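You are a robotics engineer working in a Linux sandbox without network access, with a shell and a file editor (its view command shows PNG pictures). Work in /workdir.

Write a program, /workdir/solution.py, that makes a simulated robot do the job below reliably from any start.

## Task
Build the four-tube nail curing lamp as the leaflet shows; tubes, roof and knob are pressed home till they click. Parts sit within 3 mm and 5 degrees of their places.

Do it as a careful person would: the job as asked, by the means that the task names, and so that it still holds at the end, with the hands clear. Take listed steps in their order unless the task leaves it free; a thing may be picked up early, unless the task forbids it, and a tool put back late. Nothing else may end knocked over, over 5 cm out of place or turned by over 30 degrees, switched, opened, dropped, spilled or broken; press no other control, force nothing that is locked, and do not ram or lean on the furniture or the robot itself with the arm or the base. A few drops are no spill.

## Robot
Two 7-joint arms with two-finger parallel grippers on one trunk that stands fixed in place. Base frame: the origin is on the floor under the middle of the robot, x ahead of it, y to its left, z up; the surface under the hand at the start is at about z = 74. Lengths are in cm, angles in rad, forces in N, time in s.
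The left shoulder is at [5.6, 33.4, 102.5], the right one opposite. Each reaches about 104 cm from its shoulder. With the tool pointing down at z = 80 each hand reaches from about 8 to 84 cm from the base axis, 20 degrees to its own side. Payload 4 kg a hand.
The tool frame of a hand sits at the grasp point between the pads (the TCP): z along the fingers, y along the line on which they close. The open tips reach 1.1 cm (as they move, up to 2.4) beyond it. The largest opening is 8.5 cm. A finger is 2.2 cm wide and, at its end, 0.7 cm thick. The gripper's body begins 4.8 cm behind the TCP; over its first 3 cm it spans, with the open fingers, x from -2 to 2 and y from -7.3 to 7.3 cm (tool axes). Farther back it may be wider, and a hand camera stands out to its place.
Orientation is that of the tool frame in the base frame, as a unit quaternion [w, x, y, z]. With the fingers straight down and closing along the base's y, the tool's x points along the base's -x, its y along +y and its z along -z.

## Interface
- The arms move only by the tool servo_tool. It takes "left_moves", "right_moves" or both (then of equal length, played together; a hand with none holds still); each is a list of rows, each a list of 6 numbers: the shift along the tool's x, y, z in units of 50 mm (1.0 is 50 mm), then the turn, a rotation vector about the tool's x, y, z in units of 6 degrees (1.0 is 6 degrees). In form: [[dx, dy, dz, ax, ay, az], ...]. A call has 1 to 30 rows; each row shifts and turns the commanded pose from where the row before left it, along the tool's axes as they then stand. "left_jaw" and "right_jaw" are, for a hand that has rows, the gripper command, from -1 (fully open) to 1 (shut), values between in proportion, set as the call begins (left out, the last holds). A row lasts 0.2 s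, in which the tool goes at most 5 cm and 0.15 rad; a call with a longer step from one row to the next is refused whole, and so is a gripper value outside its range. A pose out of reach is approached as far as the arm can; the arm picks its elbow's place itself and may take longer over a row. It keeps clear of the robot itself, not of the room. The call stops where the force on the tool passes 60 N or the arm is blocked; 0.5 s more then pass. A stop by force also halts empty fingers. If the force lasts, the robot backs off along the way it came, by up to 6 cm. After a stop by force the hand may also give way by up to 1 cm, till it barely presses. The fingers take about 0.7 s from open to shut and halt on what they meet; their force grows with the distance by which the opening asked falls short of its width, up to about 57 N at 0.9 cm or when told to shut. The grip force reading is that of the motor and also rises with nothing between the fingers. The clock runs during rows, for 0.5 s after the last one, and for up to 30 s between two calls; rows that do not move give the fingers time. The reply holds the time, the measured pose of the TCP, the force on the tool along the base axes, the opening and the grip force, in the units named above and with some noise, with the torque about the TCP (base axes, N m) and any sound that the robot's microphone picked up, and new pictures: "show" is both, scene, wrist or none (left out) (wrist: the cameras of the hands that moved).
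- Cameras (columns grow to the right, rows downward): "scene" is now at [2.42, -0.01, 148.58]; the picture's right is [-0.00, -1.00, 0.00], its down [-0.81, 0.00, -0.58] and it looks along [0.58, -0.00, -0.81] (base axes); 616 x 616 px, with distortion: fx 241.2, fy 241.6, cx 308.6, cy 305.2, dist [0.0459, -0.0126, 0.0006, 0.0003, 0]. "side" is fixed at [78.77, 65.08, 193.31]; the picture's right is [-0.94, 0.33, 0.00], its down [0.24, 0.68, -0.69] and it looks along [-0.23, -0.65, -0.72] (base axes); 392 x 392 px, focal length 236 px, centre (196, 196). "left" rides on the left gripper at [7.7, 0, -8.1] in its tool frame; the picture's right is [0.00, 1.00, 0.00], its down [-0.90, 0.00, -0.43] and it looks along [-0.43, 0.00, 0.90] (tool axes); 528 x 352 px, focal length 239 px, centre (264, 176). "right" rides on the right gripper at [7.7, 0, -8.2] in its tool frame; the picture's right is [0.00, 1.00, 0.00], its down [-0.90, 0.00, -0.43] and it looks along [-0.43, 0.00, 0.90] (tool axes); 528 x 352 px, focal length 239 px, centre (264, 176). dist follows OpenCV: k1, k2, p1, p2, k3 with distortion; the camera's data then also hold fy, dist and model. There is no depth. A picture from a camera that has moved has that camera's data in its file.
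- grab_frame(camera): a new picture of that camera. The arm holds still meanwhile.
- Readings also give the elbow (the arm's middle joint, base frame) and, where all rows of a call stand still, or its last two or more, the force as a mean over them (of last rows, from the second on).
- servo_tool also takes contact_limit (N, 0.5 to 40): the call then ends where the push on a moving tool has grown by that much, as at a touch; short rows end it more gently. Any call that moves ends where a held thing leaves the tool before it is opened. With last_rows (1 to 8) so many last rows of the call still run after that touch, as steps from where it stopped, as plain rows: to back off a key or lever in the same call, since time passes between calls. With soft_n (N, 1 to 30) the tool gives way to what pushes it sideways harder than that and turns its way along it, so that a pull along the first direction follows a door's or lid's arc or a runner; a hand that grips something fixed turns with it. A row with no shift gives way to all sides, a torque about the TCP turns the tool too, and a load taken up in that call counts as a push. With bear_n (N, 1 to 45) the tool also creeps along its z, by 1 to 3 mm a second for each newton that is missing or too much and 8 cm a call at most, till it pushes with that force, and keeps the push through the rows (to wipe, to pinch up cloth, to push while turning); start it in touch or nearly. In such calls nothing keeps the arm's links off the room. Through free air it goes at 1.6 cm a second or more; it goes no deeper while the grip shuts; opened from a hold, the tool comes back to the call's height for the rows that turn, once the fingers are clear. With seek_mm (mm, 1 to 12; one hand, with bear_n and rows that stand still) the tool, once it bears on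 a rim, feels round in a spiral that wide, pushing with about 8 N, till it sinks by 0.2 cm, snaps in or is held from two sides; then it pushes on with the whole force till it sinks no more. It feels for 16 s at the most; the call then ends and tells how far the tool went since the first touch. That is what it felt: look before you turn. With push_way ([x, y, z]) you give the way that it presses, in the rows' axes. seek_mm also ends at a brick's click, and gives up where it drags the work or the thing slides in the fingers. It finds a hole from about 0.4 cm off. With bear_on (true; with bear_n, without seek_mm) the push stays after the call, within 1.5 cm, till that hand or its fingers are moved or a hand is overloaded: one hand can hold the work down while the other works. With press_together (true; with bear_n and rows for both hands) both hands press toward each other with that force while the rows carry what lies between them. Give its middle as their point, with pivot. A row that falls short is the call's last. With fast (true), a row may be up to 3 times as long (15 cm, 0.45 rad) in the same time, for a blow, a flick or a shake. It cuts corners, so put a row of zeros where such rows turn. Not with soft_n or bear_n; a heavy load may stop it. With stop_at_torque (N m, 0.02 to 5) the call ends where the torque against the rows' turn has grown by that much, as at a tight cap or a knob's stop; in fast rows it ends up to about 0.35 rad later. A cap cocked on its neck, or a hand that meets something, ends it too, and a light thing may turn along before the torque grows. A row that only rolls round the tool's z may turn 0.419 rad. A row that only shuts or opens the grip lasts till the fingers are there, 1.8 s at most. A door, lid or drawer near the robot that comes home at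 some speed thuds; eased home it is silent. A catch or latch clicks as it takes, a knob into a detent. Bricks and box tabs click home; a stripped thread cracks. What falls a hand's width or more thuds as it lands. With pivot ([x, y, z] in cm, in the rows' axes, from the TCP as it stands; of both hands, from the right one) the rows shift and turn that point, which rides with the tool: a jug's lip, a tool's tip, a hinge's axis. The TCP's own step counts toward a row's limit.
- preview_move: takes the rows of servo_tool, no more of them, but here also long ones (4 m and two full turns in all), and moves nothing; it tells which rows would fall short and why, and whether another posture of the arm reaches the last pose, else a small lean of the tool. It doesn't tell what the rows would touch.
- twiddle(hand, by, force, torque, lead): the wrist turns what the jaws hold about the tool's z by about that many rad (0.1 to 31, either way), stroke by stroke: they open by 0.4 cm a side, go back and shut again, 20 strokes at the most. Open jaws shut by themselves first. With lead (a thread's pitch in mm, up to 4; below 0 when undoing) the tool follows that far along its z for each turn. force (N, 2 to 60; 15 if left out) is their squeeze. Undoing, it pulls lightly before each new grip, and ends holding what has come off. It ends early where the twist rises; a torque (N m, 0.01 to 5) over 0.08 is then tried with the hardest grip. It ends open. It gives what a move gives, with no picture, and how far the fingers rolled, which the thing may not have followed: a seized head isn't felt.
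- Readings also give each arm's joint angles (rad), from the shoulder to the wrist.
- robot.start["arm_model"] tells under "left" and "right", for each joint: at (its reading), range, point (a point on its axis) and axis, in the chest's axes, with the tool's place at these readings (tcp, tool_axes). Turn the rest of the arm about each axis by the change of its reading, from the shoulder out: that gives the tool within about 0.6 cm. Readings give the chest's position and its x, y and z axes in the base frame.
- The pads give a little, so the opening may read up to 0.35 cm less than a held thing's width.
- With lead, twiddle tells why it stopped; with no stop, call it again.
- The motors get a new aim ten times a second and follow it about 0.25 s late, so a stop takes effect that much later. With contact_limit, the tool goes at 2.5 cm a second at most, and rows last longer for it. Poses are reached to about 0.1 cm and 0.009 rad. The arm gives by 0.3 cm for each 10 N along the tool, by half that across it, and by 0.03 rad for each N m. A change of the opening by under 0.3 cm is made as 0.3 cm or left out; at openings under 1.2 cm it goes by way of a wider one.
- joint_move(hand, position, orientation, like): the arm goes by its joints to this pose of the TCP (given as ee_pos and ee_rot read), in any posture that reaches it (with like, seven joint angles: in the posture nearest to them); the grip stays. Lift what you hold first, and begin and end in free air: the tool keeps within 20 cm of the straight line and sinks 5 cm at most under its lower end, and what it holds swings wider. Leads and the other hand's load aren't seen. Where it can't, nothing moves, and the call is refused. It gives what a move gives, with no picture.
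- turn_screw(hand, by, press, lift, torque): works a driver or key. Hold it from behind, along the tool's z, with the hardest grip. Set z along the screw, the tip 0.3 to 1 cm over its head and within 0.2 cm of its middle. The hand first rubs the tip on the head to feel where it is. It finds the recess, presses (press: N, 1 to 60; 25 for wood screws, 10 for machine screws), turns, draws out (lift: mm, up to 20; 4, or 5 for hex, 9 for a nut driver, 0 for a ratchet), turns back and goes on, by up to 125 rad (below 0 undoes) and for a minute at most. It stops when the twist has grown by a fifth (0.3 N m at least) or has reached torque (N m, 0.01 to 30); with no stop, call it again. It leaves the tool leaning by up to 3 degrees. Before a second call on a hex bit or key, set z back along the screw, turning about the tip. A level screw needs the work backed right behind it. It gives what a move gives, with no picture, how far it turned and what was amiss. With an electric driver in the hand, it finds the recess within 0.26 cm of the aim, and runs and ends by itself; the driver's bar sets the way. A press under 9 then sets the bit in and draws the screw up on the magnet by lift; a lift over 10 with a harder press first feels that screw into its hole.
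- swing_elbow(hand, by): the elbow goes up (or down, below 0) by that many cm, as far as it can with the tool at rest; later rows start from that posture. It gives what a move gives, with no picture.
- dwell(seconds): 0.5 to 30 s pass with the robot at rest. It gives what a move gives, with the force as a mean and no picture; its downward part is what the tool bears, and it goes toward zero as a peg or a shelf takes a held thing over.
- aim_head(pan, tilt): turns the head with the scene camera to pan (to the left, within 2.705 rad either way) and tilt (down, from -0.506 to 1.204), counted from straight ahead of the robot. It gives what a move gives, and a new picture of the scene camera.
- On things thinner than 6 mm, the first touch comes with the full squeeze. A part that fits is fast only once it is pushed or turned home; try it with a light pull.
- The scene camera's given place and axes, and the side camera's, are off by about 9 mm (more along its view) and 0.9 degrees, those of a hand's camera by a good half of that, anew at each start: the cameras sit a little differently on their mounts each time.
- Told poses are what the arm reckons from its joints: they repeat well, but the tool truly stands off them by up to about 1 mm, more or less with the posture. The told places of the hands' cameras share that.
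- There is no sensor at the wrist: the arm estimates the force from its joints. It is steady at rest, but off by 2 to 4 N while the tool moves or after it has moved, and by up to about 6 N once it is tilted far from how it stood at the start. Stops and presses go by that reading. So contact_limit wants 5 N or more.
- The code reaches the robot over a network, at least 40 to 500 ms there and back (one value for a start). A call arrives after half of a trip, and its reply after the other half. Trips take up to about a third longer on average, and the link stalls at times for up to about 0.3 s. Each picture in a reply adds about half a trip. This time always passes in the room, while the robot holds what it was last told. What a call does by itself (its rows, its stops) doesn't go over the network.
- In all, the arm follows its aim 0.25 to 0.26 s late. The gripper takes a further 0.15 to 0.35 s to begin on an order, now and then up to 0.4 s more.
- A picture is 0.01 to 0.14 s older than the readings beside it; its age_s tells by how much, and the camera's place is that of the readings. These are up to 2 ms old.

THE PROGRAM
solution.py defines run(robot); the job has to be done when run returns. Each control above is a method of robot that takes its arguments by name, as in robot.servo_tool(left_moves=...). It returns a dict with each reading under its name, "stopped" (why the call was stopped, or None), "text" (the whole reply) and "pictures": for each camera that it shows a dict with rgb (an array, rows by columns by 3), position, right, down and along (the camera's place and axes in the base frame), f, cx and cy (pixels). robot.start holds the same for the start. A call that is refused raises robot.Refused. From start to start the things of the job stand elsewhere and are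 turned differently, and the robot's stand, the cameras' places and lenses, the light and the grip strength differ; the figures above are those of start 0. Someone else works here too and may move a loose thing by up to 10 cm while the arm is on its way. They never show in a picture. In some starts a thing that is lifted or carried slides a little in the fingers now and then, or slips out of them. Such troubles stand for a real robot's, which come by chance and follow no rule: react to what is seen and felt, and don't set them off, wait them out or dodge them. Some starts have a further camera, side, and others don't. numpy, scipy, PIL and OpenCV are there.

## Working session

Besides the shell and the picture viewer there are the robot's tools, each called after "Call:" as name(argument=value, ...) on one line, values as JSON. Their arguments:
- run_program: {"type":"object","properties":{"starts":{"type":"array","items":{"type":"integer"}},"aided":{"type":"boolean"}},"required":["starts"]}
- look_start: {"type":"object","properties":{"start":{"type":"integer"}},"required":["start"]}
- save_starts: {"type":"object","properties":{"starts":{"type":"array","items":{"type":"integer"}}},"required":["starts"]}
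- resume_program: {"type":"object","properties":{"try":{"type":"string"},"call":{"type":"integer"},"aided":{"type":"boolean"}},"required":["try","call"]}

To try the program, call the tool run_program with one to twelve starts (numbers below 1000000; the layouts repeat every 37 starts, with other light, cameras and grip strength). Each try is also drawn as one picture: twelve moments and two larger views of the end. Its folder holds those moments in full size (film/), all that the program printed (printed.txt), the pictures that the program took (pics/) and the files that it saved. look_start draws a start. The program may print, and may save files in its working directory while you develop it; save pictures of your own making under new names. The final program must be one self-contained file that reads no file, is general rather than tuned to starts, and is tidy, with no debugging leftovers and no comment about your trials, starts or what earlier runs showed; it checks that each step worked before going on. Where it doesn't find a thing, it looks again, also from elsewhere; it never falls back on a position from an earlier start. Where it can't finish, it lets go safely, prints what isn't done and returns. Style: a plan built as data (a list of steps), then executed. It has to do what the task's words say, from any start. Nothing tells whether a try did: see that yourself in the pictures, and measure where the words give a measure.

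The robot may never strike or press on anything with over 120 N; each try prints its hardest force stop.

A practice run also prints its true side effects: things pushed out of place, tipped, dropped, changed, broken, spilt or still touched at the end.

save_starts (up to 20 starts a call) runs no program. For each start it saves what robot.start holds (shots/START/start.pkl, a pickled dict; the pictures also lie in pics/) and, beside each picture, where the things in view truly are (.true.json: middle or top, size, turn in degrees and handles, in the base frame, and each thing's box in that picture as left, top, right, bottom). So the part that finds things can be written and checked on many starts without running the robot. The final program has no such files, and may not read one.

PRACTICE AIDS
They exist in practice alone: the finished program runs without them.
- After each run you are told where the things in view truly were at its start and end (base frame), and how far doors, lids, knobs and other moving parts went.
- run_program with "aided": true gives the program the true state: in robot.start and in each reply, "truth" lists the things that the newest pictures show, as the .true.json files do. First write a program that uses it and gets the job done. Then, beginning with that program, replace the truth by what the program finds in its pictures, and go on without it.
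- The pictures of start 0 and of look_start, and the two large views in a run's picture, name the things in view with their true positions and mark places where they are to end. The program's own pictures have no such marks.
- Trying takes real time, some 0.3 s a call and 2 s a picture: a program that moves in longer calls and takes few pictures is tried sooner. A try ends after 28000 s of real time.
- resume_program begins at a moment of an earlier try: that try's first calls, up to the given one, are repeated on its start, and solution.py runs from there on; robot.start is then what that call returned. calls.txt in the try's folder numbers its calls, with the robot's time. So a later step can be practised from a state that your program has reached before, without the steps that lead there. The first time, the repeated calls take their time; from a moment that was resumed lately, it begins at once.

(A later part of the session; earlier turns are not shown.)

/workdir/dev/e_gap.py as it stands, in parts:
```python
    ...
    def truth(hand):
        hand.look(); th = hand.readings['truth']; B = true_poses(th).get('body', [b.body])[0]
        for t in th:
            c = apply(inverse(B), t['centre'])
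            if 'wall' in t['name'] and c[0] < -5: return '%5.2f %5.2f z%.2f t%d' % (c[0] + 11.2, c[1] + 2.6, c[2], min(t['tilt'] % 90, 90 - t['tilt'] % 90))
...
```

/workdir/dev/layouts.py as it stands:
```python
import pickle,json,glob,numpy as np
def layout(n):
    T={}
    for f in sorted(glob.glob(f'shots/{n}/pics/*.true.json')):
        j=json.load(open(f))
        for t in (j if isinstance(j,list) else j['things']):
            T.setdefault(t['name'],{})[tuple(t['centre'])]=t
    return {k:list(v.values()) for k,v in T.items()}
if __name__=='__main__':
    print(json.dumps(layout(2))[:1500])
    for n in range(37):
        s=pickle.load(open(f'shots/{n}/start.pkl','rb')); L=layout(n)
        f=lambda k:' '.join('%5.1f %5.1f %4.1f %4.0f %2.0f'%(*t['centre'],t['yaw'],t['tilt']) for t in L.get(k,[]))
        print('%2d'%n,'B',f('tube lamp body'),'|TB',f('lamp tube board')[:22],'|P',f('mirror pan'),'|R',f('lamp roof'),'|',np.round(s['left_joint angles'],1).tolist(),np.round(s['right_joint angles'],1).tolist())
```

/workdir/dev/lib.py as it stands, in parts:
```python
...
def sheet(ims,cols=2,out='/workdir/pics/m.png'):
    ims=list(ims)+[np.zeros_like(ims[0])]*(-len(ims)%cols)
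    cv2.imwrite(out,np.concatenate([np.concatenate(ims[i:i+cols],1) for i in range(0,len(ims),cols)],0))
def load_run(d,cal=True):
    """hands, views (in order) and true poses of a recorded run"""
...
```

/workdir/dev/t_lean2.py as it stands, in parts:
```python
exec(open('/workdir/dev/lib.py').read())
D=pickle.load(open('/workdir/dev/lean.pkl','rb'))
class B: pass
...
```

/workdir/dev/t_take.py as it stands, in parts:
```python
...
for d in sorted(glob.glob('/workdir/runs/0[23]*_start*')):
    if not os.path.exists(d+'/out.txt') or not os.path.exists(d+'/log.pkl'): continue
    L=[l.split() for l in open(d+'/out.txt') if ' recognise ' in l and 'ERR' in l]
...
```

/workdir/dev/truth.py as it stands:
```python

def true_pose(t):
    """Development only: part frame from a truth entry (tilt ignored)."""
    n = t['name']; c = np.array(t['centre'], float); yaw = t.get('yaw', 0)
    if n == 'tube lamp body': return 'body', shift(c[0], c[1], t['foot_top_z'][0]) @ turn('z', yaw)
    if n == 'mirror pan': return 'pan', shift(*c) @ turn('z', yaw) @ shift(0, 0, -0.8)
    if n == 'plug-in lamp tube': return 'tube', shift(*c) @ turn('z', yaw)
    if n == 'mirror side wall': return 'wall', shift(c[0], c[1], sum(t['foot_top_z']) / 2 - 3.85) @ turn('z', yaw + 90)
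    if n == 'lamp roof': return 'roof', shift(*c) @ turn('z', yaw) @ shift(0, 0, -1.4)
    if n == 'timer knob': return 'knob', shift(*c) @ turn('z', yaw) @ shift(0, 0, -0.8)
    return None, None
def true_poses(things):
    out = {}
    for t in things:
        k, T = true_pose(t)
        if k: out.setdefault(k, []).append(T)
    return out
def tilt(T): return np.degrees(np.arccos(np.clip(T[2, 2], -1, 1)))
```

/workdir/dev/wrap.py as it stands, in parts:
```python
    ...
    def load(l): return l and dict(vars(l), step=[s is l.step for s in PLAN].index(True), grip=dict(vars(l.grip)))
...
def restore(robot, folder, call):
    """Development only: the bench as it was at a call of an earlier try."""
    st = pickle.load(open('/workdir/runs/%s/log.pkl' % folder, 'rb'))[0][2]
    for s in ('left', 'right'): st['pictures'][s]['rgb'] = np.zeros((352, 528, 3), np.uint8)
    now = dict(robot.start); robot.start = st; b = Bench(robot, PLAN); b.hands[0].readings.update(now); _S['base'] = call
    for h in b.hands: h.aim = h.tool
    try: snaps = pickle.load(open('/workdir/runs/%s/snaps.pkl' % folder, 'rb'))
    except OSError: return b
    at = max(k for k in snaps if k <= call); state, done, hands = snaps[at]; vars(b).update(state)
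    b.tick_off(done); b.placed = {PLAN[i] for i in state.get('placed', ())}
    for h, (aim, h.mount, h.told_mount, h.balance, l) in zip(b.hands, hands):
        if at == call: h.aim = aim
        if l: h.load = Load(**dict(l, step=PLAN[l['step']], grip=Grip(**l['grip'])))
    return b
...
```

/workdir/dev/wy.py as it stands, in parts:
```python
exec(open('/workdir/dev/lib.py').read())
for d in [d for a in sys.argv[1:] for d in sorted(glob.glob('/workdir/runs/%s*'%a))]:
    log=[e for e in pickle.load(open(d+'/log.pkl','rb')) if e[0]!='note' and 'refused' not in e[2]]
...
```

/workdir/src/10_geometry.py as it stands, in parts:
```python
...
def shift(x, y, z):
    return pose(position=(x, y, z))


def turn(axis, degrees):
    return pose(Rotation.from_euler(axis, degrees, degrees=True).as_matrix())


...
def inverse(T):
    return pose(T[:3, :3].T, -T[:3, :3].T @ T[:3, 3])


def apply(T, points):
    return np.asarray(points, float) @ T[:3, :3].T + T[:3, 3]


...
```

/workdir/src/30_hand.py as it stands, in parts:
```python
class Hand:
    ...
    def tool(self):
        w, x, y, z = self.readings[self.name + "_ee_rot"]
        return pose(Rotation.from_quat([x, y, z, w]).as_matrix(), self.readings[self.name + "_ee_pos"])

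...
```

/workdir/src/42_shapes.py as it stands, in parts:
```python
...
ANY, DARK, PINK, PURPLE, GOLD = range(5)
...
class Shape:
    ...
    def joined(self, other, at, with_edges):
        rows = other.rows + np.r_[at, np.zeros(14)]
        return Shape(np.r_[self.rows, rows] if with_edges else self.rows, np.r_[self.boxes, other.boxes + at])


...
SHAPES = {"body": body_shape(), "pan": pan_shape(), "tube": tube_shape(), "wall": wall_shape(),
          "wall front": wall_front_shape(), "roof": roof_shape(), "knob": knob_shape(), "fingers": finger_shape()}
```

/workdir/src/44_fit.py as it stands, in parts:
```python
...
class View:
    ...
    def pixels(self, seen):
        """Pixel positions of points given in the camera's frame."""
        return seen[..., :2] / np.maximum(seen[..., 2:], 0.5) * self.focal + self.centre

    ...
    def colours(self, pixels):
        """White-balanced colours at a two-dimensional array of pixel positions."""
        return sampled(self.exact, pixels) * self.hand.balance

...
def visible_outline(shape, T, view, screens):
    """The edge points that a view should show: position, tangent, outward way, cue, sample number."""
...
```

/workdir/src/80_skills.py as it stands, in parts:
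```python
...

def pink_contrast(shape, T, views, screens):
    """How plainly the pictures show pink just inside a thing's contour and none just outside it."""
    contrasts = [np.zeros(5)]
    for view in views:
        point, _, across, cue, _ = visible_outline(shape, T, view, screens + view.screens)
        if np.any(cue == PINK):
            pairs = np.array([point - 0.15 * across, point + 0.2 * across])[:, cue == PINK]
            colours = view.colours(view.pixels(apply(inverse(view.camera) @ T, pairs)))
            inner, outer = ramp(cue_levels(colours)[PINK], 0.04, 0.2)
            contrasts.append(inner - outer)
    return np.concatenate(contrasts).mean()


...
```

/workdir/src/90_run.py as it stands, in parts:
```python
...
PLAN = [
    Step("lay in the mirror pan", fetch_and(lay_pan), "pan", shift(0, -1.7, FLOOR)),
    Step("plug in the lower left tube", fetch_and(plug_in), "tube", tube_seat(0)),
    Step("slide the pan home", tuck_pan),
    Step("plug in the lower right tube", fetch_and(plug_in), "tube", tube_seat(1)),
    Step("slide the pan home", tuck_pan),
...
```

View /workdir/pics/m.png

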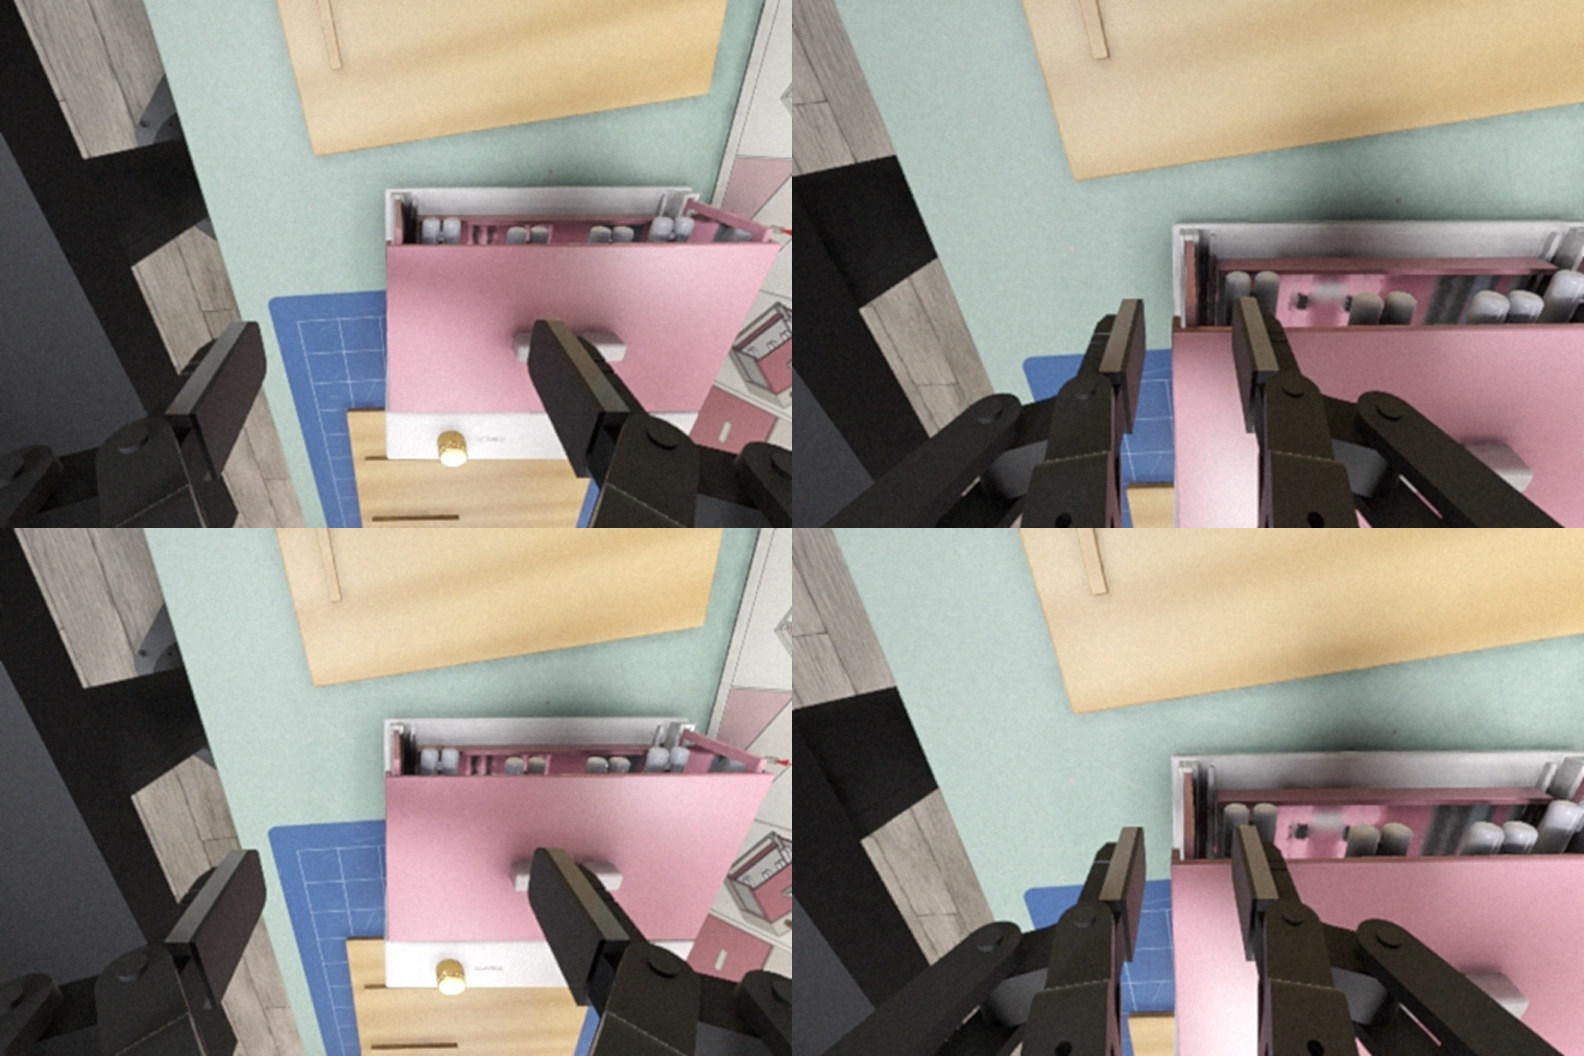

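```bash
cd /workdir; cat > dev/lean_data.py <<'EOF'
exec(open('/workdir/dev/lib.py').read())
import gc
data=[]; BASE={'043':319,'045':360}
for d in [d for a in sys.argv[1:] for d in sorted(glob.glob('/workdir/runs/%s*'%a))]:
    if not os.path.exists(d+'/snaps.pkl') or not any(' lean ' in l for l in open(d+'/out.txt')): continue
    try: H,V,W=load_run(d,cal=False)
    except Exception as e: print(d,'skip',repr(e)); continue
    snaps=pickle.load(open(d+'/snaps.pkl','rb')); base=BASE.get(d.split('/')[-1][:3],0)
    for l in open(d+'/out.txt'):
        w=l.split()
        if len(w)>2 and w[2]=='lean':
            c=int(w[0]); vs=[v for v in V if v.call+base<=c][-2:]; state,done,hs=snaps[c]; body=state['body']
            side=np.sign(apply(inverse(body),vs[1].tool[:3,3])[0])
            B=vs[1].truth.get('body',[body])[0]; tr=None
            for t in vs[1].things:
                p=apply(inverse(B),t['centre'])
                if 'wall' in t['name'] and abs(p[0]-side*11.2)<1 and abs(p[1]+2.6)<1: tr=(round(float(p[0]-side*11.2),2),min(t['tilt']%90,90-t['tilt']%90))
            roof=any('roof' in t['name'] and t['centre'][2]>82 for t in vs[1].things)
            for v in vs: v.hand.arm=None
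            data.append(dict(run=d.split('/')[-1],call=c,views=vs,body=body,side=side,truth=tr,roof=roof,said=float(w[3]),contrast=float(w[4]) if len(w)>4 else -1))
    del V,snaps; gc.collect()
pickle.dump(data,open('/workdir/dev/lean.pkl','wb')); print(len(data))
for t in sorted({e['truth'][1] for e in data if e['truth']}): print(t,[(e['said'],e['contrast']) for e in data if e['truth'] and e['truth'][1]==t and (t>0 or abs(e['said'])>1.2 or e['contrast']<.6)], sum(1 for e in data if e['truth'] and e['truth'][1]==t))
EOF
timeout 500 python dev/lean_data.py 03 040 042 043 045
```

```text
207
0 [(-4.0, 43.0), (1.5, 0.78), (-1.5, 0.86), (1.5, 0.82), (2.5, 0.88), (-2.0, 0.65), (1.5, 0.84), (-1.5, 0.66), (0.0, 0.48), (-2.0, 0.56), (4.0, 0.38), (4.0, 0.38), (4.0, 0.39), (4.0, 0.4), (4.0, 0.39), (4.0, 0.37), (-7.0, 0.4), (4.0, 0.37), (2.0, 0.46)] 147
2 [(-1.5, 35.0), (-2.0, 11.0), (-2.0, 0.91), (-2.0, 0.83), (-3.0, 0.88)] 5
3 [(-2.5, 0.9)] 1
4 [(-7.0, 49.0), (-4.0, 42.0), (-4.0, 36.0), (-4.5, 41.0), (2.0, 0.64)] 5
6 [(5.0, 34.0), (-6.0, 39.0), (5.0, 46.0), (-5.0, 43.0), (-5.0, 38.0), (-5.0, 37.0), (5.0, 36.0), (-5.0, 23.0), (-4.0, 46.0), (4.0, 38.0), (-5.0, 40.0), (-5.0, 40.0), (-5.0, 40.0), (-5.0, 32.0), (-5.0, 31.0), (5.0, 38.0), (-5.0, 17.0), (5.0, 48.0), (-5.0, 39.0), (-5.5, 25.0), (-5.0, 41.0), (-4.5, 40.0), (-4.5, 43.0), (-5.0, 29.0), (5.0, 42.0), (-5.0, 33.0), (5.0, 36.0), (-4.5, 35.0), (-7.0, 0.57), (5.0, 0.78), (-6.0, 0.84), (-5.5, 0.87), (-5.5, 0.85), (6.0, 0.83), (-6.0, 0.82), (-6.0, 0.82), (-4.5, 0.95), (-5.5, 0.74), (-5.5, 0.8), (6.0, 0.72), (5.5, 0.73), (-5.5, 0.82)] 42
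8 [(-6.5, 0.86)] 1
9 [(-7.0, 0.75)] 1
```

```bash
cd /workdir; cat > dev/t_lean3.py <<'EOF'
exec(open('/workdir/dev/lib.py').read())
D=[e for e in pickle.load(open('/workdir/dev/lean.pkl','rb')) if e['truth']]
WALLS=[s for s in PLAN if s.kind=='wall']; ANG=np.arange(-7,7.1,.5)
def samples(e):
    """inner/outer log colours for each stand"""
    lamp=SHAPES['body']
    for s in PLAN:
        if s.kind in('pan','tube','wall') or (s.kind=='roof' and e['roof']): lamp=lamp.joined(SHAPES[s.kind],s.seat[:3,3],False)
    wall=WALLS[int(e['side']>0)]; own=SHAPES['wall'].boxes[0]+wall.seat[:3,3]
    screens=[(e['body'],np.array([b for b in lamp.boxes if not np.allclose(b,own)]))]; out=[]
    for a in ANG:
        row=[]
        for along in (-.2,0,.1):
            T=e['body']@wall.seat@turn('y',a)@shift(0,along,0); cols=[]
            for view in e['views']:
                point,_,across,cue,_=visible_outline(SHAPES['wall front'],T,view,screens+view.screens)
                if np.any(cue==PINK):
                    pairs=np.array([point-.15*across,point+.2*across])[:,cue==PINK]
                    cols.append(view.colours(view.pixels(apply(inverse(view.camera)@T,pairs))))
            row.append(np.concatenate(cols,1) if cols else np.zeros((2,0,3),np.float32))
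        out.append(row)
    for v in e['views']: v.__dict__.pop('exact',None)
    return out
S=[dict({k:v for k,v in e.items() if k!='views'},s=samples(e)) for e in D]
pickle.dump(S,open('/workdir/dev/lean_s.pkl','wb'))
for e in S:
    if e['run'].startswith('045') and e['call']==405:
        c=e['s'][14][1]; l=np.log(c+12); print(c.shape); print(np.c_[c[0],l[0,:,0]-l[0,:,1],l[0,:,2]-l[0,:,1],c[1],l[1,:,0]-l[1,:,1],l[1,:,2]-l[1,:,1]][::10])
EOF
timeout 550 python dev/t_lean3.py
```

```text
(2, 240, 3)
[[197.12 150.32 161.02   0.25   0.06  65.67  48.63  51.46   0.25   0.05]
 [176.31 136.34 145.02   0.24   0.06 203.74 198.70 198.32   0.02  -0.00]
 [150.00 123.60 123.18   0.18  -0.00  71.77  57.84  57.06   0.18  -0.01]
 [155.11 129.11 126.98   0.17  -0.02  51.81  38.75  37.03   0.23  -0.03]
 [152.69 126.42 125.02   0.17  -0.01  58.69  42.63  43.16   0.26   0.01]
 [157.64 128.35 125.89   0.19  -0.02  74.23  59.61  58.33   0.19  -0.02]
 [165.83 128.61 129.64   0.23   0.01  69.56  54.81  53.77   0.20  -0.02]
 [148.51 125.62 125.71   0.15   0.00 194.33 193.17 193.01   0.01  -0.00]
 [155.46 133.53 132.15   0.14  -0.01 192.06 191.71 190.31   0.00  -0.01]
 [154.06 131.05 129.21   0.15  -0.01 197.00 193.18 193.68   0.02   0.00]
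 [155.03 130.87 128.98   0.16  -0.01 198.32 197.09 195.94   0.01  -0.01]
 [159.05 130.17 129.68   0.18  -0.00 195.69 193.38 190.73   0.01  -0.01]
 [112.66  75.03  79.53   0.36   0.05  27.66  22.03  21.30   0.15  -0.02]
 [105.60  71.12  74.96   0.35   0.05 167.84 162.86 160.91   0.03  -0.01]
 [143.88 105.34 103.14   0.28  -0.02  60.66  48.99  48.33   0.18  -0.01]
 [142.85 103.55  98.46   0.29  -0.05  54.45  43.58  40.85   0.18  -0.05]
 [145.56 105.24  96.06   0.30  -0.08  51.47  40.49  38.47   0.19  -0.04]
 [145.66 101.50  91.77   0.33  -0.09  54.94  41.78  40.79   0.22  -0.02]
 [139.38  93.30  84.42   0.36  -0.09  38.81  29.38  30.66   0.21   0.03]
 [136.22 104.52 101.78   0.24  -0.02 195.16 192.69 193.41   0.01   0.00]
 [142.25 107.98 103.17   0.25  -0.04 166.47 164.46 162.42   0.01  -0.01]
 [144.74 106.71  99.22   0.28  -0.07 157.92 158.95 156.19  -0.01  -0.02]
 [140.86 101.00  92.15   0.30  -0.08 157.16 154.49 153.01   0.02  -0.01]
 [139.76  98.00  89.63   0.32  -0.08 173.02 171.11 171.18   0.01   0.00]]
```

```bash
cd /workdir; cat > dev/t_lean4.py <<'EOF'
import pickle,numpy as np
S=pickle.load(open('/workdir/dev/lean_s.pkl','rb')); ANG=np.arange(-7,7.1,.5)
ramp=lambda x,a,b:np.clip((x-a)/(b-a),0,1)
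def L(c,k=12): l=np.log(c+k); return l[...,0]-l[...,1], l[...,2]-l[...,1]
def v0(c): a,b=L(c); return ramp(np.minimum(a,2*b+.2),.04,.2)
def mk(k,lo,hi,p,q,z):
    def f(c): a,b=L(c,k); return ramp(np.minimum(a,p*a+q*b+z),lo,hi)
    return f
VAR={'cur':v0}
for k,lo,hi in((12,.04,.2),(60,.03,.16),(120,.025,.13),(250,.02,.09),(250,.015,.07)):
    for p,q,z in((0,2,hi),(1,1,hi/4),(1,1.5,hi/2),(1.3,1,0)): VAR[(k,lo,hi,p,q,z)]=mk(k,lo,hi,p,q,z)
for name,f in VAR.items():
    R=[]
    for e in S:
        prof=np.array([max((np.r_[np.zeros(5),f(c[0])-f(c[1])]).mean() for c in row) for row in e['s']])
        t=e['truth'][1]*(np.sign(e['truth'][0]) or 1); t=np.clip(t,-6,6)
        good=np.abs(ANG-t)<=2; 
        R.append((ANG[prof.argmax()]-t,prof.max(),prof[good].max()-prof[~good].max(),e['truth'][1],e['run'],e['call']))
    a=np.array([r[:4] for r in R]); up=a[:,3]==0; six=a[:,3]>=6
    print(str(name).ljust(36),'up: max|err| %.1f n>2: %d n>1.2 %d rms %.2f | six: max %.1f | min contrast %.2f margin min %.2f p5 %.2f'%(abs(a[up,0]).max(),(abs(a[up,0])>2).sum(),(abs(a[up,0])>1.2).sum(),a[up,0].std(),abs(a[six,0]).max(),a[:,1].min(),a[up|six,2].min(),np.percentile(a[up|six,2],5)))
EOF
timeout 550 python dev/t_lean4.py
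```

```text
cur                                  up: max|err| 7.0 n>2: 10 n>1.2 20 rms 1.32 | six: max 10.0 | min contrast 0.24 margin min -0.18 p5 -0.02
(12, 0.04, 0.2, 0, 2, 0.2)           up: max|err| 7.0 n>2: 10 n>1.2 20 rms 1.32 | six: max 10.0 | min contrast 0.24 margin min -0.18 p5 -0.02
(12, 0.04, 0.2, 1, 1, 0.05)          up: max|err| 5.5 n>2: 2 n>1.2 11 rms 0.85 | six: max 10.0 | min contrast 0.24 margin min -0.18 p5 0.07
(12, 0.04, 0.2, 1, 1.5, 0.1)         up: max|err| 5.5 n>2: 2 n>1.2 11 rms 0.85 | six: max 10.0 | min contrast 0.24 margin min -0.18 p5 0.07
(12, 0.04, 0.2, 1.3, 1, 0)           up: max|err| 5.5 n>2: 2 n>1.2 10 rms 0.85 | six: max 10.0 | min contrast 0.24 margin min -0.18 p5 0.07
(60, 0.03, 0.16, 0, 2, 0.16)         up: max|err| 5.5 n>2: 7 n>1.2 14 rms 1.10 | six: max 10.0 | min contrast 0.24 margin min -0.20 p5 0.02
(60, 0.03, 0.16, 1, 1, 0.04)         up: max|err| 5.5 n>2: 1 n>1.2 4 rms 0.75 | six: max 10.0 | min contrast 0.24 margin min -0.20 p5 0.11
(60, 0.03, 0.16, 1, 1.5, 0.08)       up: max|err| 5.5 n>2: 1 n>1.2 4 rms 0.75 | six: max 10.0 | min contrast 0.24 margin min -0.20 p5 0.11
(60, 0.03, 0.16, 1.3, 1, 0)          up: max|err| 5.5 n>2: 1 n>1.2 4 rms 0.75 | six: max 10.0 | min contrast 0.24 margin min -0.20 p5 0.11
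(120, 0.025, 0.13, 0, 2, 0.13)       up: max|err| 5.5 n>2: 1 n>1.2 6 rms 0.72 | six: max 10.0 | min contrast 0.24 margin min -0.21 p5 0.05
(120, 0.025, 0.13, 1, 1, 0.0325)     up: max|err| 5.5 n>2: 1 n>1.2 2 rms 0.69 | six: max 10.0 | min contrast 0.24 margin min -0.21 p5 0.11
(120, 0.025, 0.13, 1, 1.5, 0.065)    up: max|err| 5.5 n>2: 1 n>1.2 3 rms 0.70 | six: max 10.0 | min contrast 0.24 margin min -0.21 p5 0.11
(120, 0.025, 0.13, 1.3, 1, 0)        up: max|err| 5.5 n>2: 1 n>1.2 2 rms 0.69 | six: max 10.0 | min contrast 0.24 margin min -0.21 p5 0.11
(250, 0.02, 0.09, 0, 2, 0.09)        up: max|err| 5.5 n>2: 1 n>1.2 2 rms 0.67 | six: max 10.0 | min contrast 0.25 margin min -0.22 p5 0.07
(250, 0.02, 0.09, 1, 1, 0.0225)      up: max|err| 5.5 n>2: 1 n>1.2 2 rms 0.67 | six: max 10.0 | min contrast 0.25 margin min -0.22 p5 0.11
(250, 0.02, 0.09, 1, 1.5, 0.045)     up: max|err| 5.5 n>2: 1 n>1.2 2 rms 0.67 | six: max 10.0 | min contrast 0.25 margin min -0.22 p5 0.11
(250, 0.02, 0.09, 1.3, 1, 0)         up: max|err| 5.5 n>2: 1 n>1.2 2 rms 0.67 | six: max 10.0 | min contrast 0.25 margin min -0.22 p5 0.11
(250, 0.015, 0.07, 0, 2, 0.07)       up: max|err| 6.0 n>2: 5 n>1.2 12 rms 0.98 | six: max 10.0 | min contrast 0.26 margin min -0.24 p5 0.02
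(250, 0.015, 0.07, 1, 1, 0.0175)     up: max|err| 6.0 n>2: 1 n>1.2 4 rms 0.81 | six: max 10.0 | min contrast 0.26 margin min -0.24 p5 0.12
(250, 0.015, 0.07, 1, 1.5, 0.035)    up: max|err| 6.0 n>2: 1 n>1.2 4 rms 0.81 | six: max 10.0 | min contrast 0.26 margin min -0.24 p5 0.11
(250, 0.015, 0.07, 1.3, 1, 0)        up: max|err| 6.0 n>2: 1 n>1.2 4 rms 0.80 | six: max 10.0 | min contrast 0.27 margin min -0.24 p5 0.12
```

```bash
cd /workdir; cat >> dev/t_lean4.py <<'EOF'
EOF
python - <<'EOF'
src=open('/workdir/dev/t_lean4.py').read().split('for name,f in VAR.items():')[0]
exec(src)
def lin(lo,hi,z):
    def f(c): r,g,b=np.moveaxis(c,-1,0); return ramp(r-g+np.minimum(b-g+z,0),lo,hi)
    return f
for name,f in {'k180':mk(180,.022,.11,1,1,.03),'lin8-35':lin(8,35,8),'lin6-30':lin(6,30,8),'lin10-40':lin(10,40,10),'lin8-50':lin(8,50,10)}.items():
    R=[]
    for e in S:
        prof=np.array([max((np.r_[np.zeros(5),f(c[0])-f(c[1])]).mean() for c in row) for row in e['s']])
        t=e['truth'][1]*(np.sign(e['truth'][0]) or 1); t=np.clip(t,-6,6); good=np.abs(ANG-t)<=2
        R.append((float(ANG[prof.argmax()]),float(t),round(float(prof.max()),2),round(float(prof[good].max()-prof[~good].max()),2),e['truth'],e['run'],e['call'],e['roof']))
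    print(name,'min contrast',sorted(r[2] for r in R)[:8], 'margins',sorted(r[3] for r in R)[:14])
    for r in R:
        if abs(r[0]-r[1])>1.6 : print('   ',r)
EOF
```

```text
k180 min contrast [0.24, 0.33, 0.47, 0.52, 0.52, 0.54, 0.55, 0.57] margins [-0.25, -0.21, -0.11, -0.07, 0.02, 0.03, 0.06, 0.07, 0.08, 0.1, 0.1, 0.1, 0.11, 0.12]
    (-7.0, -4.0, 0.33, -0.25, (-0.26, 4), '034_start41', 327, False)
    (-4.0, 6.0, 0.59, -0.11, (0.34, 6), '034_start51', 461, True)
    (-4.0, -6.0, 0.77, 0.07, (-0.36, 6), '034_start86', 362, False)
    (-4.0, -6.0, 0.78, 0.12, (-0.36, 6), '034_start86', 372, False)
    (1.5, 4.0, 0.55, -0.07, (0.24, 4), '036_start186', 329, False)
    (-5.5, 0.0, 0.24, -0.21, (0.06, 0), '045_start221', 525, True)
lin8-35 min contrast [0.26, 0.35, 0.48, 0.49, 0.51, 0.51, 0.52, 0.57] margins [-0.25, -0.24, -0.13, -0.08, -0.02, 0.03, 0.04, 0.08, 0.08, 0.08, 0.08, 0.1, 0.11, 0.11]
    (-7.0, -4.0, 0.35, -0.25, (-0.26, 4), '034_start41', 327, False)
    (-4.0, 6.0, 0.61, -0.08, (0.34, 6), '034_start51', 461, True)
    (-4.0, -6.0, 0.68, 0.08, (-0.36, 6), '034_start86', 362, False)
    (-4.0, -6.0, 0.72, 0.13, (-0.36, 6), '034_start86', 372, False)
    (4.0, -6.0, 0.62, -0.02, (-0.35, 6), '034_start86', 474, True)
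    (0.5, 4.0, 0.51, -0.13, (0.24, 4), '036_start186', 329, False)
    (4.0, 6.0, 0.69, 0.04, (0.29, 6), '036_start186', 400, True)
    (-4.0, -6.0, 0.75, 0.08, (-0.24, 6), '040_start217', 486, True)
    (-4.0, -6.0, 0.8, 0.14, (-0.26, 6), '040_start219', 319, False)
    (-5.5, 0.0, 0.26, -0.24, (0.06, 0), '045_start221', 525, True)
lin6-30 min contrast [0.26, 0.38, 0.51, 0.56, 0.57, 0.6, 0.61, 0.62] margins [-0.25, -0.25, -0.08, -0.04, 0.06, 0.07, 0.07, 0.09, 0.09, 0.09, 0.11, 0.11, 0.12, 0.13]
    (-7.0, -4.0, 0.38, -0.25, (-0.26, 4), '034_start41', 327, False)
    (-4.0, 6.0, 0.62, -0.04, (0.34, 6), '034_start51', 461, True)
    (-4.0, -6.0, 0.78, 0.07, (-0.36, 6), '034_start86', 362, False)
    (-4.0, -6.0, 0.8, 0.13, (-0.36, 6), '034_start86', 372, False)
    (1.5, 4.0, 0.56, -0.08, (0.24, 4), '036_start186', 329, False)
    (-6.0, 0.0, 0.26, -0.25, (0.06, 0), '045_start221', 525, True)
lin10-40 min contrast [0.26, 0.31, 0.37, 0.41, 0.44, 0.45, 0.47, 0.47] margins [-0.24, -0.23, -0.15, -0.12, -0.08, -0.0, 0.02, 0.05, 0.06, 0.06, 0.06, 0.06, 0.07, 0.07]
    (-7.0, -4.0, 0.31, -0.23, (-0.26, 4), '034_start41', 327, False)
    (-4.0, 6.0, 0.6, -0.12, (0.34, 6), '034_start51', 461, True)
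    (-4.5, -0.0, 0.41, -0.0, (-0.06, 0), '034_start86', 449, True)
    (4.0, -6.0, 0.56, -0.08, (-0.35, 6), '034_start86', 474, True)
    (-4.0, -6.0, 0.73, 0.15, (-0.32, 6), '034_start99', 452, False)
    (1.0, 4.0, 0.45, -0.15, (0.24, 4), '036_start186', 329, False)
    (4.0, 6.0, 0.58, 0.02, (0.29, 6), '036_start186', 400, True)
    (-4.0, -6.0, 0.72, 0.12, (-0.26, 6), '040_start219', 319, False)
    (4.0, 6.0, 0.63, 0.11, (0.39, 6), '042_start221', 408, True)
    (-5.5, 0.0, 0.26, -0.24, (0.06, 0), '045_start221', 525, True)
lin8-50 min contrast [0.22, 0.25, 0.31, 0.33, 0.33, 0.35, 0.38, 0.38] margins [-0.2, -0.18, -0.13, -0.11, -0.05, -0.02, 0.01, 0.01, 0.03, 0.06, 0.06, 0.06, 0.06, 0.06]
    (-7.0, -4.0, 0.25, -0.18, (-0.26, 4), '034_start41', 327, False)
    (4.0, -6.0, 0.53, -0.02, (-0.25, 6), '034_start41', 464, True)
    (-4.0, 6.0, 0.54, -0.13, (0.34, 6), '034_start51', 461, True)
    (4.0, -6.0, 0.44, -0.05, (-0.35, 6), '034_start86', 474, True)
    (1.0, 4.0, 0.35, -0.11, (0.24, 4), '036_start186', 329, False)
    (4.0, 6.0, 0.46, 0.03, (0.29, 6), '036_start186', 400, True)
    (-5.5, 0.0, 0.22, -0.2, (0.06, 0), '045_start221', 525, True)
```

```bash
cd /workdir; cat > /tmp/v.py <<'EOF'
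exec(open('/workdir/dev/lib.py').read())
D=pickle.load(open('/workdir/dev/lean.pkl','rb')); WALLS=[s for s in PLAN if s.kind=='wall']; ims=[]
for e in D:
    if (e['run'],e['call']) in (('034_start51',461),('036_start186',329),('034_start86',474),('034_start41',327)):
        row=[]
        for v in e['views']:
            T=e['body']@WALLS[int(e['side']>0)].seat
            px=lambda P:v.pixels(apply(inverse(v.camera)@T,P))
            c=px([(0,-7,4.5)])[0].astype(int); x0,y0=np.clip(c-(35,50),0,(528-70,352-100))
            im=cv2.resize(v.raw[y0:y0+100,x0:x0+70,::-1].copy(),None,fx=5,fy=5,interpolation=cv2.INTER_CUBIC)
            for p in px([(x,-7.2,z) for x in(-.2,.2) for z in (1.2,4,7.66)]): cv2.circle(im,tuple(((p-(x0,y0)+.5)*5).astype(int)),2,(0,255,0),-1)
            cv2.putText(im,'%s %d %s'%(e['run'],e['side'],e['truth']),(3,14),0,.5,(255,0,0),1); ims.append(im)
sheet(ims,4)
EOF
timeout 300 python /tmp/v.py
```

```text
(no output)
```

View /workdir/pics/m.png

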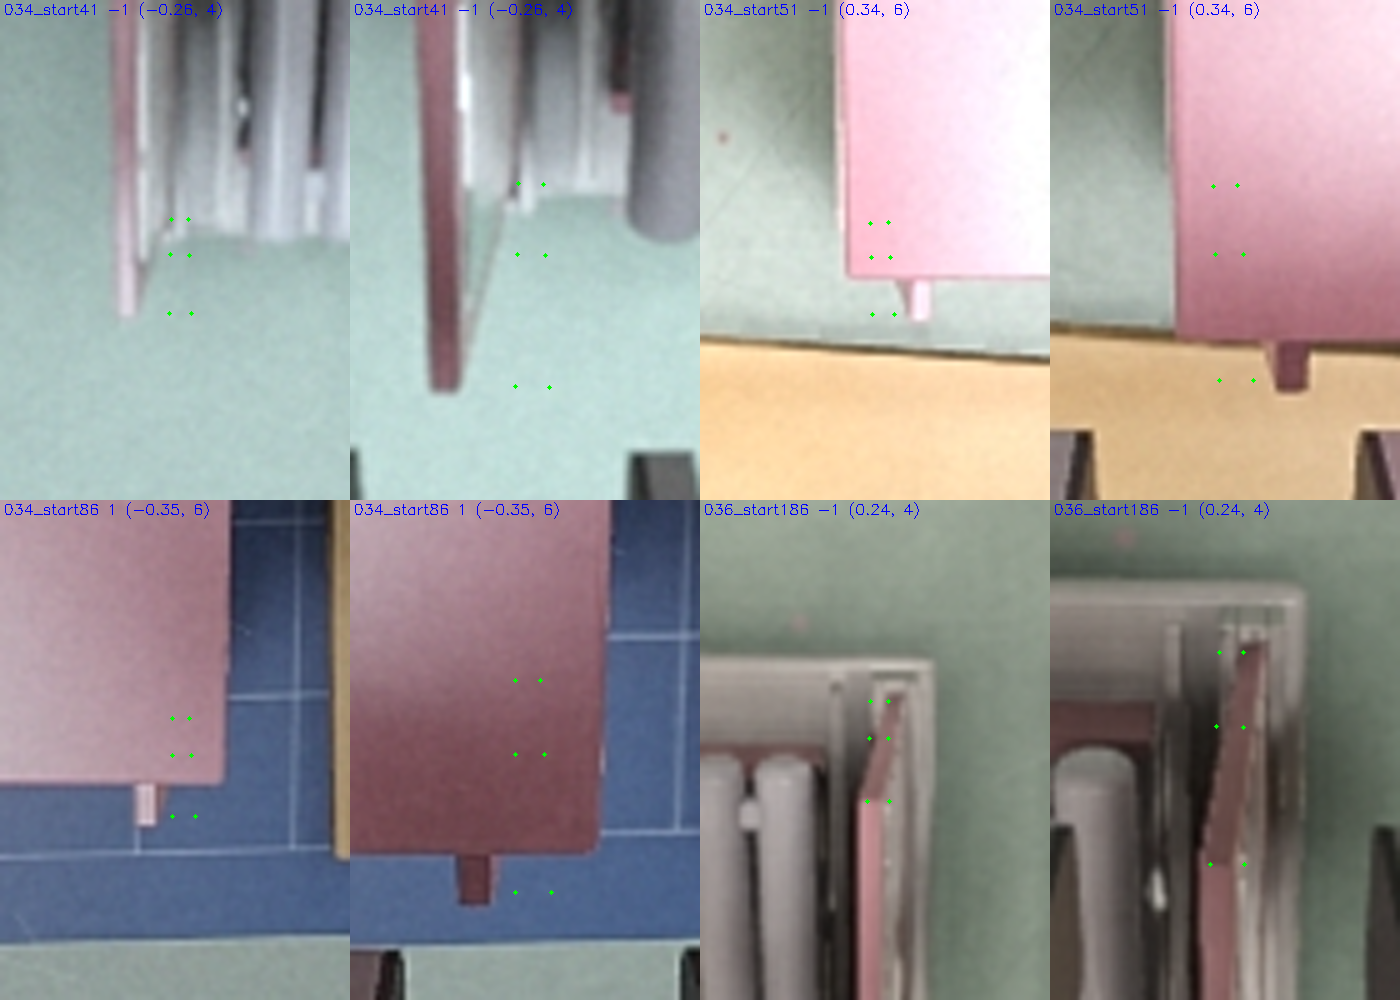

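```bash
cd /workdir; python - <<'EOF'
src=open('/workdir/dev/t_lean4.py').read().split('for name,f in VAR.items():')[0]
exec(src)
S=[e for e in S if not (e['run'].startswith('045') and e['call']==525)]
def lin(lo,hi,z):
    def f(c): r,g,b=np.moveaxis(c,-1,0); return ramp(r-g+np.minimum(b-g+z,0),lo,hi)
    return f
for name,f in {'lin6-30':lin(6,30,8),'lin5-25':lin(5,25,6),'lin8-25':lin(8,25,6),'lin4-20':lin(4,20,6),'lin10-22':lin(10,22,6)}.items():
    R=[]
    for e in S:
        prof=np.array([max((np.r_[np.zeros(5),f(c[0])-f(c[1])]).mean() for c in row) for row in e['s']])
        if e['roof']: prof[(ANG*e['side']>1.5)&(ANG*e['side']<6.5)]=-1
        t=e['truth'][1]*(np.sign(e['truth'][0]) or 1); t=np.clip(t,-6,6)
        good=np.abs(ANG)<=2.5 if abs(t)<2 else (ANG*np.sign(t)>2.5 if abs(t)>4 else ANG*np.sign(t)>-2.6)
        R.append((float(ANG[prof.argmax()]),float(t),round(float(prof.max()),2),round(float(prof[good].max()-prof[~good].max()),2),e['truth'],e['run'],e['call'],e['roof']))
    print(name,'min contrast',sorted(r[2] for r in R)[:6], 'margins',sorted(r[3] for r in R)[:10])
    for r in R:
        if r[3]<0.08 or (r[1]==0 and abs(r[0])>1.6): print('   ',r)
EOF
```

```text
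lin6-30 min contrast [0.38, 0.51, 0.56, 0.57, 0.57, 0.6] margins [0.2, 0.25, 0.28, 0.28, 0.3, 0.31, 0.32, 0.33, 0.34, 0.36]
lin5-25 min contrast [0.41, 0.53, 0.61, 0.62, 0.63, 0.68] margins [0.14, 0.24, 0.24, 0.25, 0.27, 0.28, 0.29, 0.29, 0.3, 0.32]
lin8-25 min contrast [0.4, 0.57, 0.58, 0.59, 0.6, 0.67] margins [0.16, 0.28, 0.29, 0.3, 0.3, 0.34, 0.34, 0.34, 0.35, 0.35]
lin4-20 min contrast [0.45, 0.48, 0.65, 0.68, 0.7, 0.71] margins [0.08, 0.17, 0.18, 0.18, 0.2, 0.2, 0.22, 0.23, 0.23, 0.25]
    (2.0, -0.0, 0.91, 0.23, (-0.01, 0), '040_start216', 431, True)
    (-2.0, 0.0, 0.89, 0.18, (0.06, 0), '042_start221', 401, True)
    (-2.0, 0.0, 0.79, 0.18, (0.02, 0), '045_start221', 449, True)
    (-2.5, 0.0, 0.74, 0.08, (0.02, 0), '045_start221', 493, True)
lin10-22 min contrast [0.41, 0.59, 0.59, 0.6, 0.63, 0.67] margins [0.15, 0.27, 0.3, 0.32, 0.33, 0.33, 0.34, 0.34, 0.35, 0.35]
    (-2.0, 0.0, 0.9, 0.15, (0.02, 0), '045_start221', 493, True)
```

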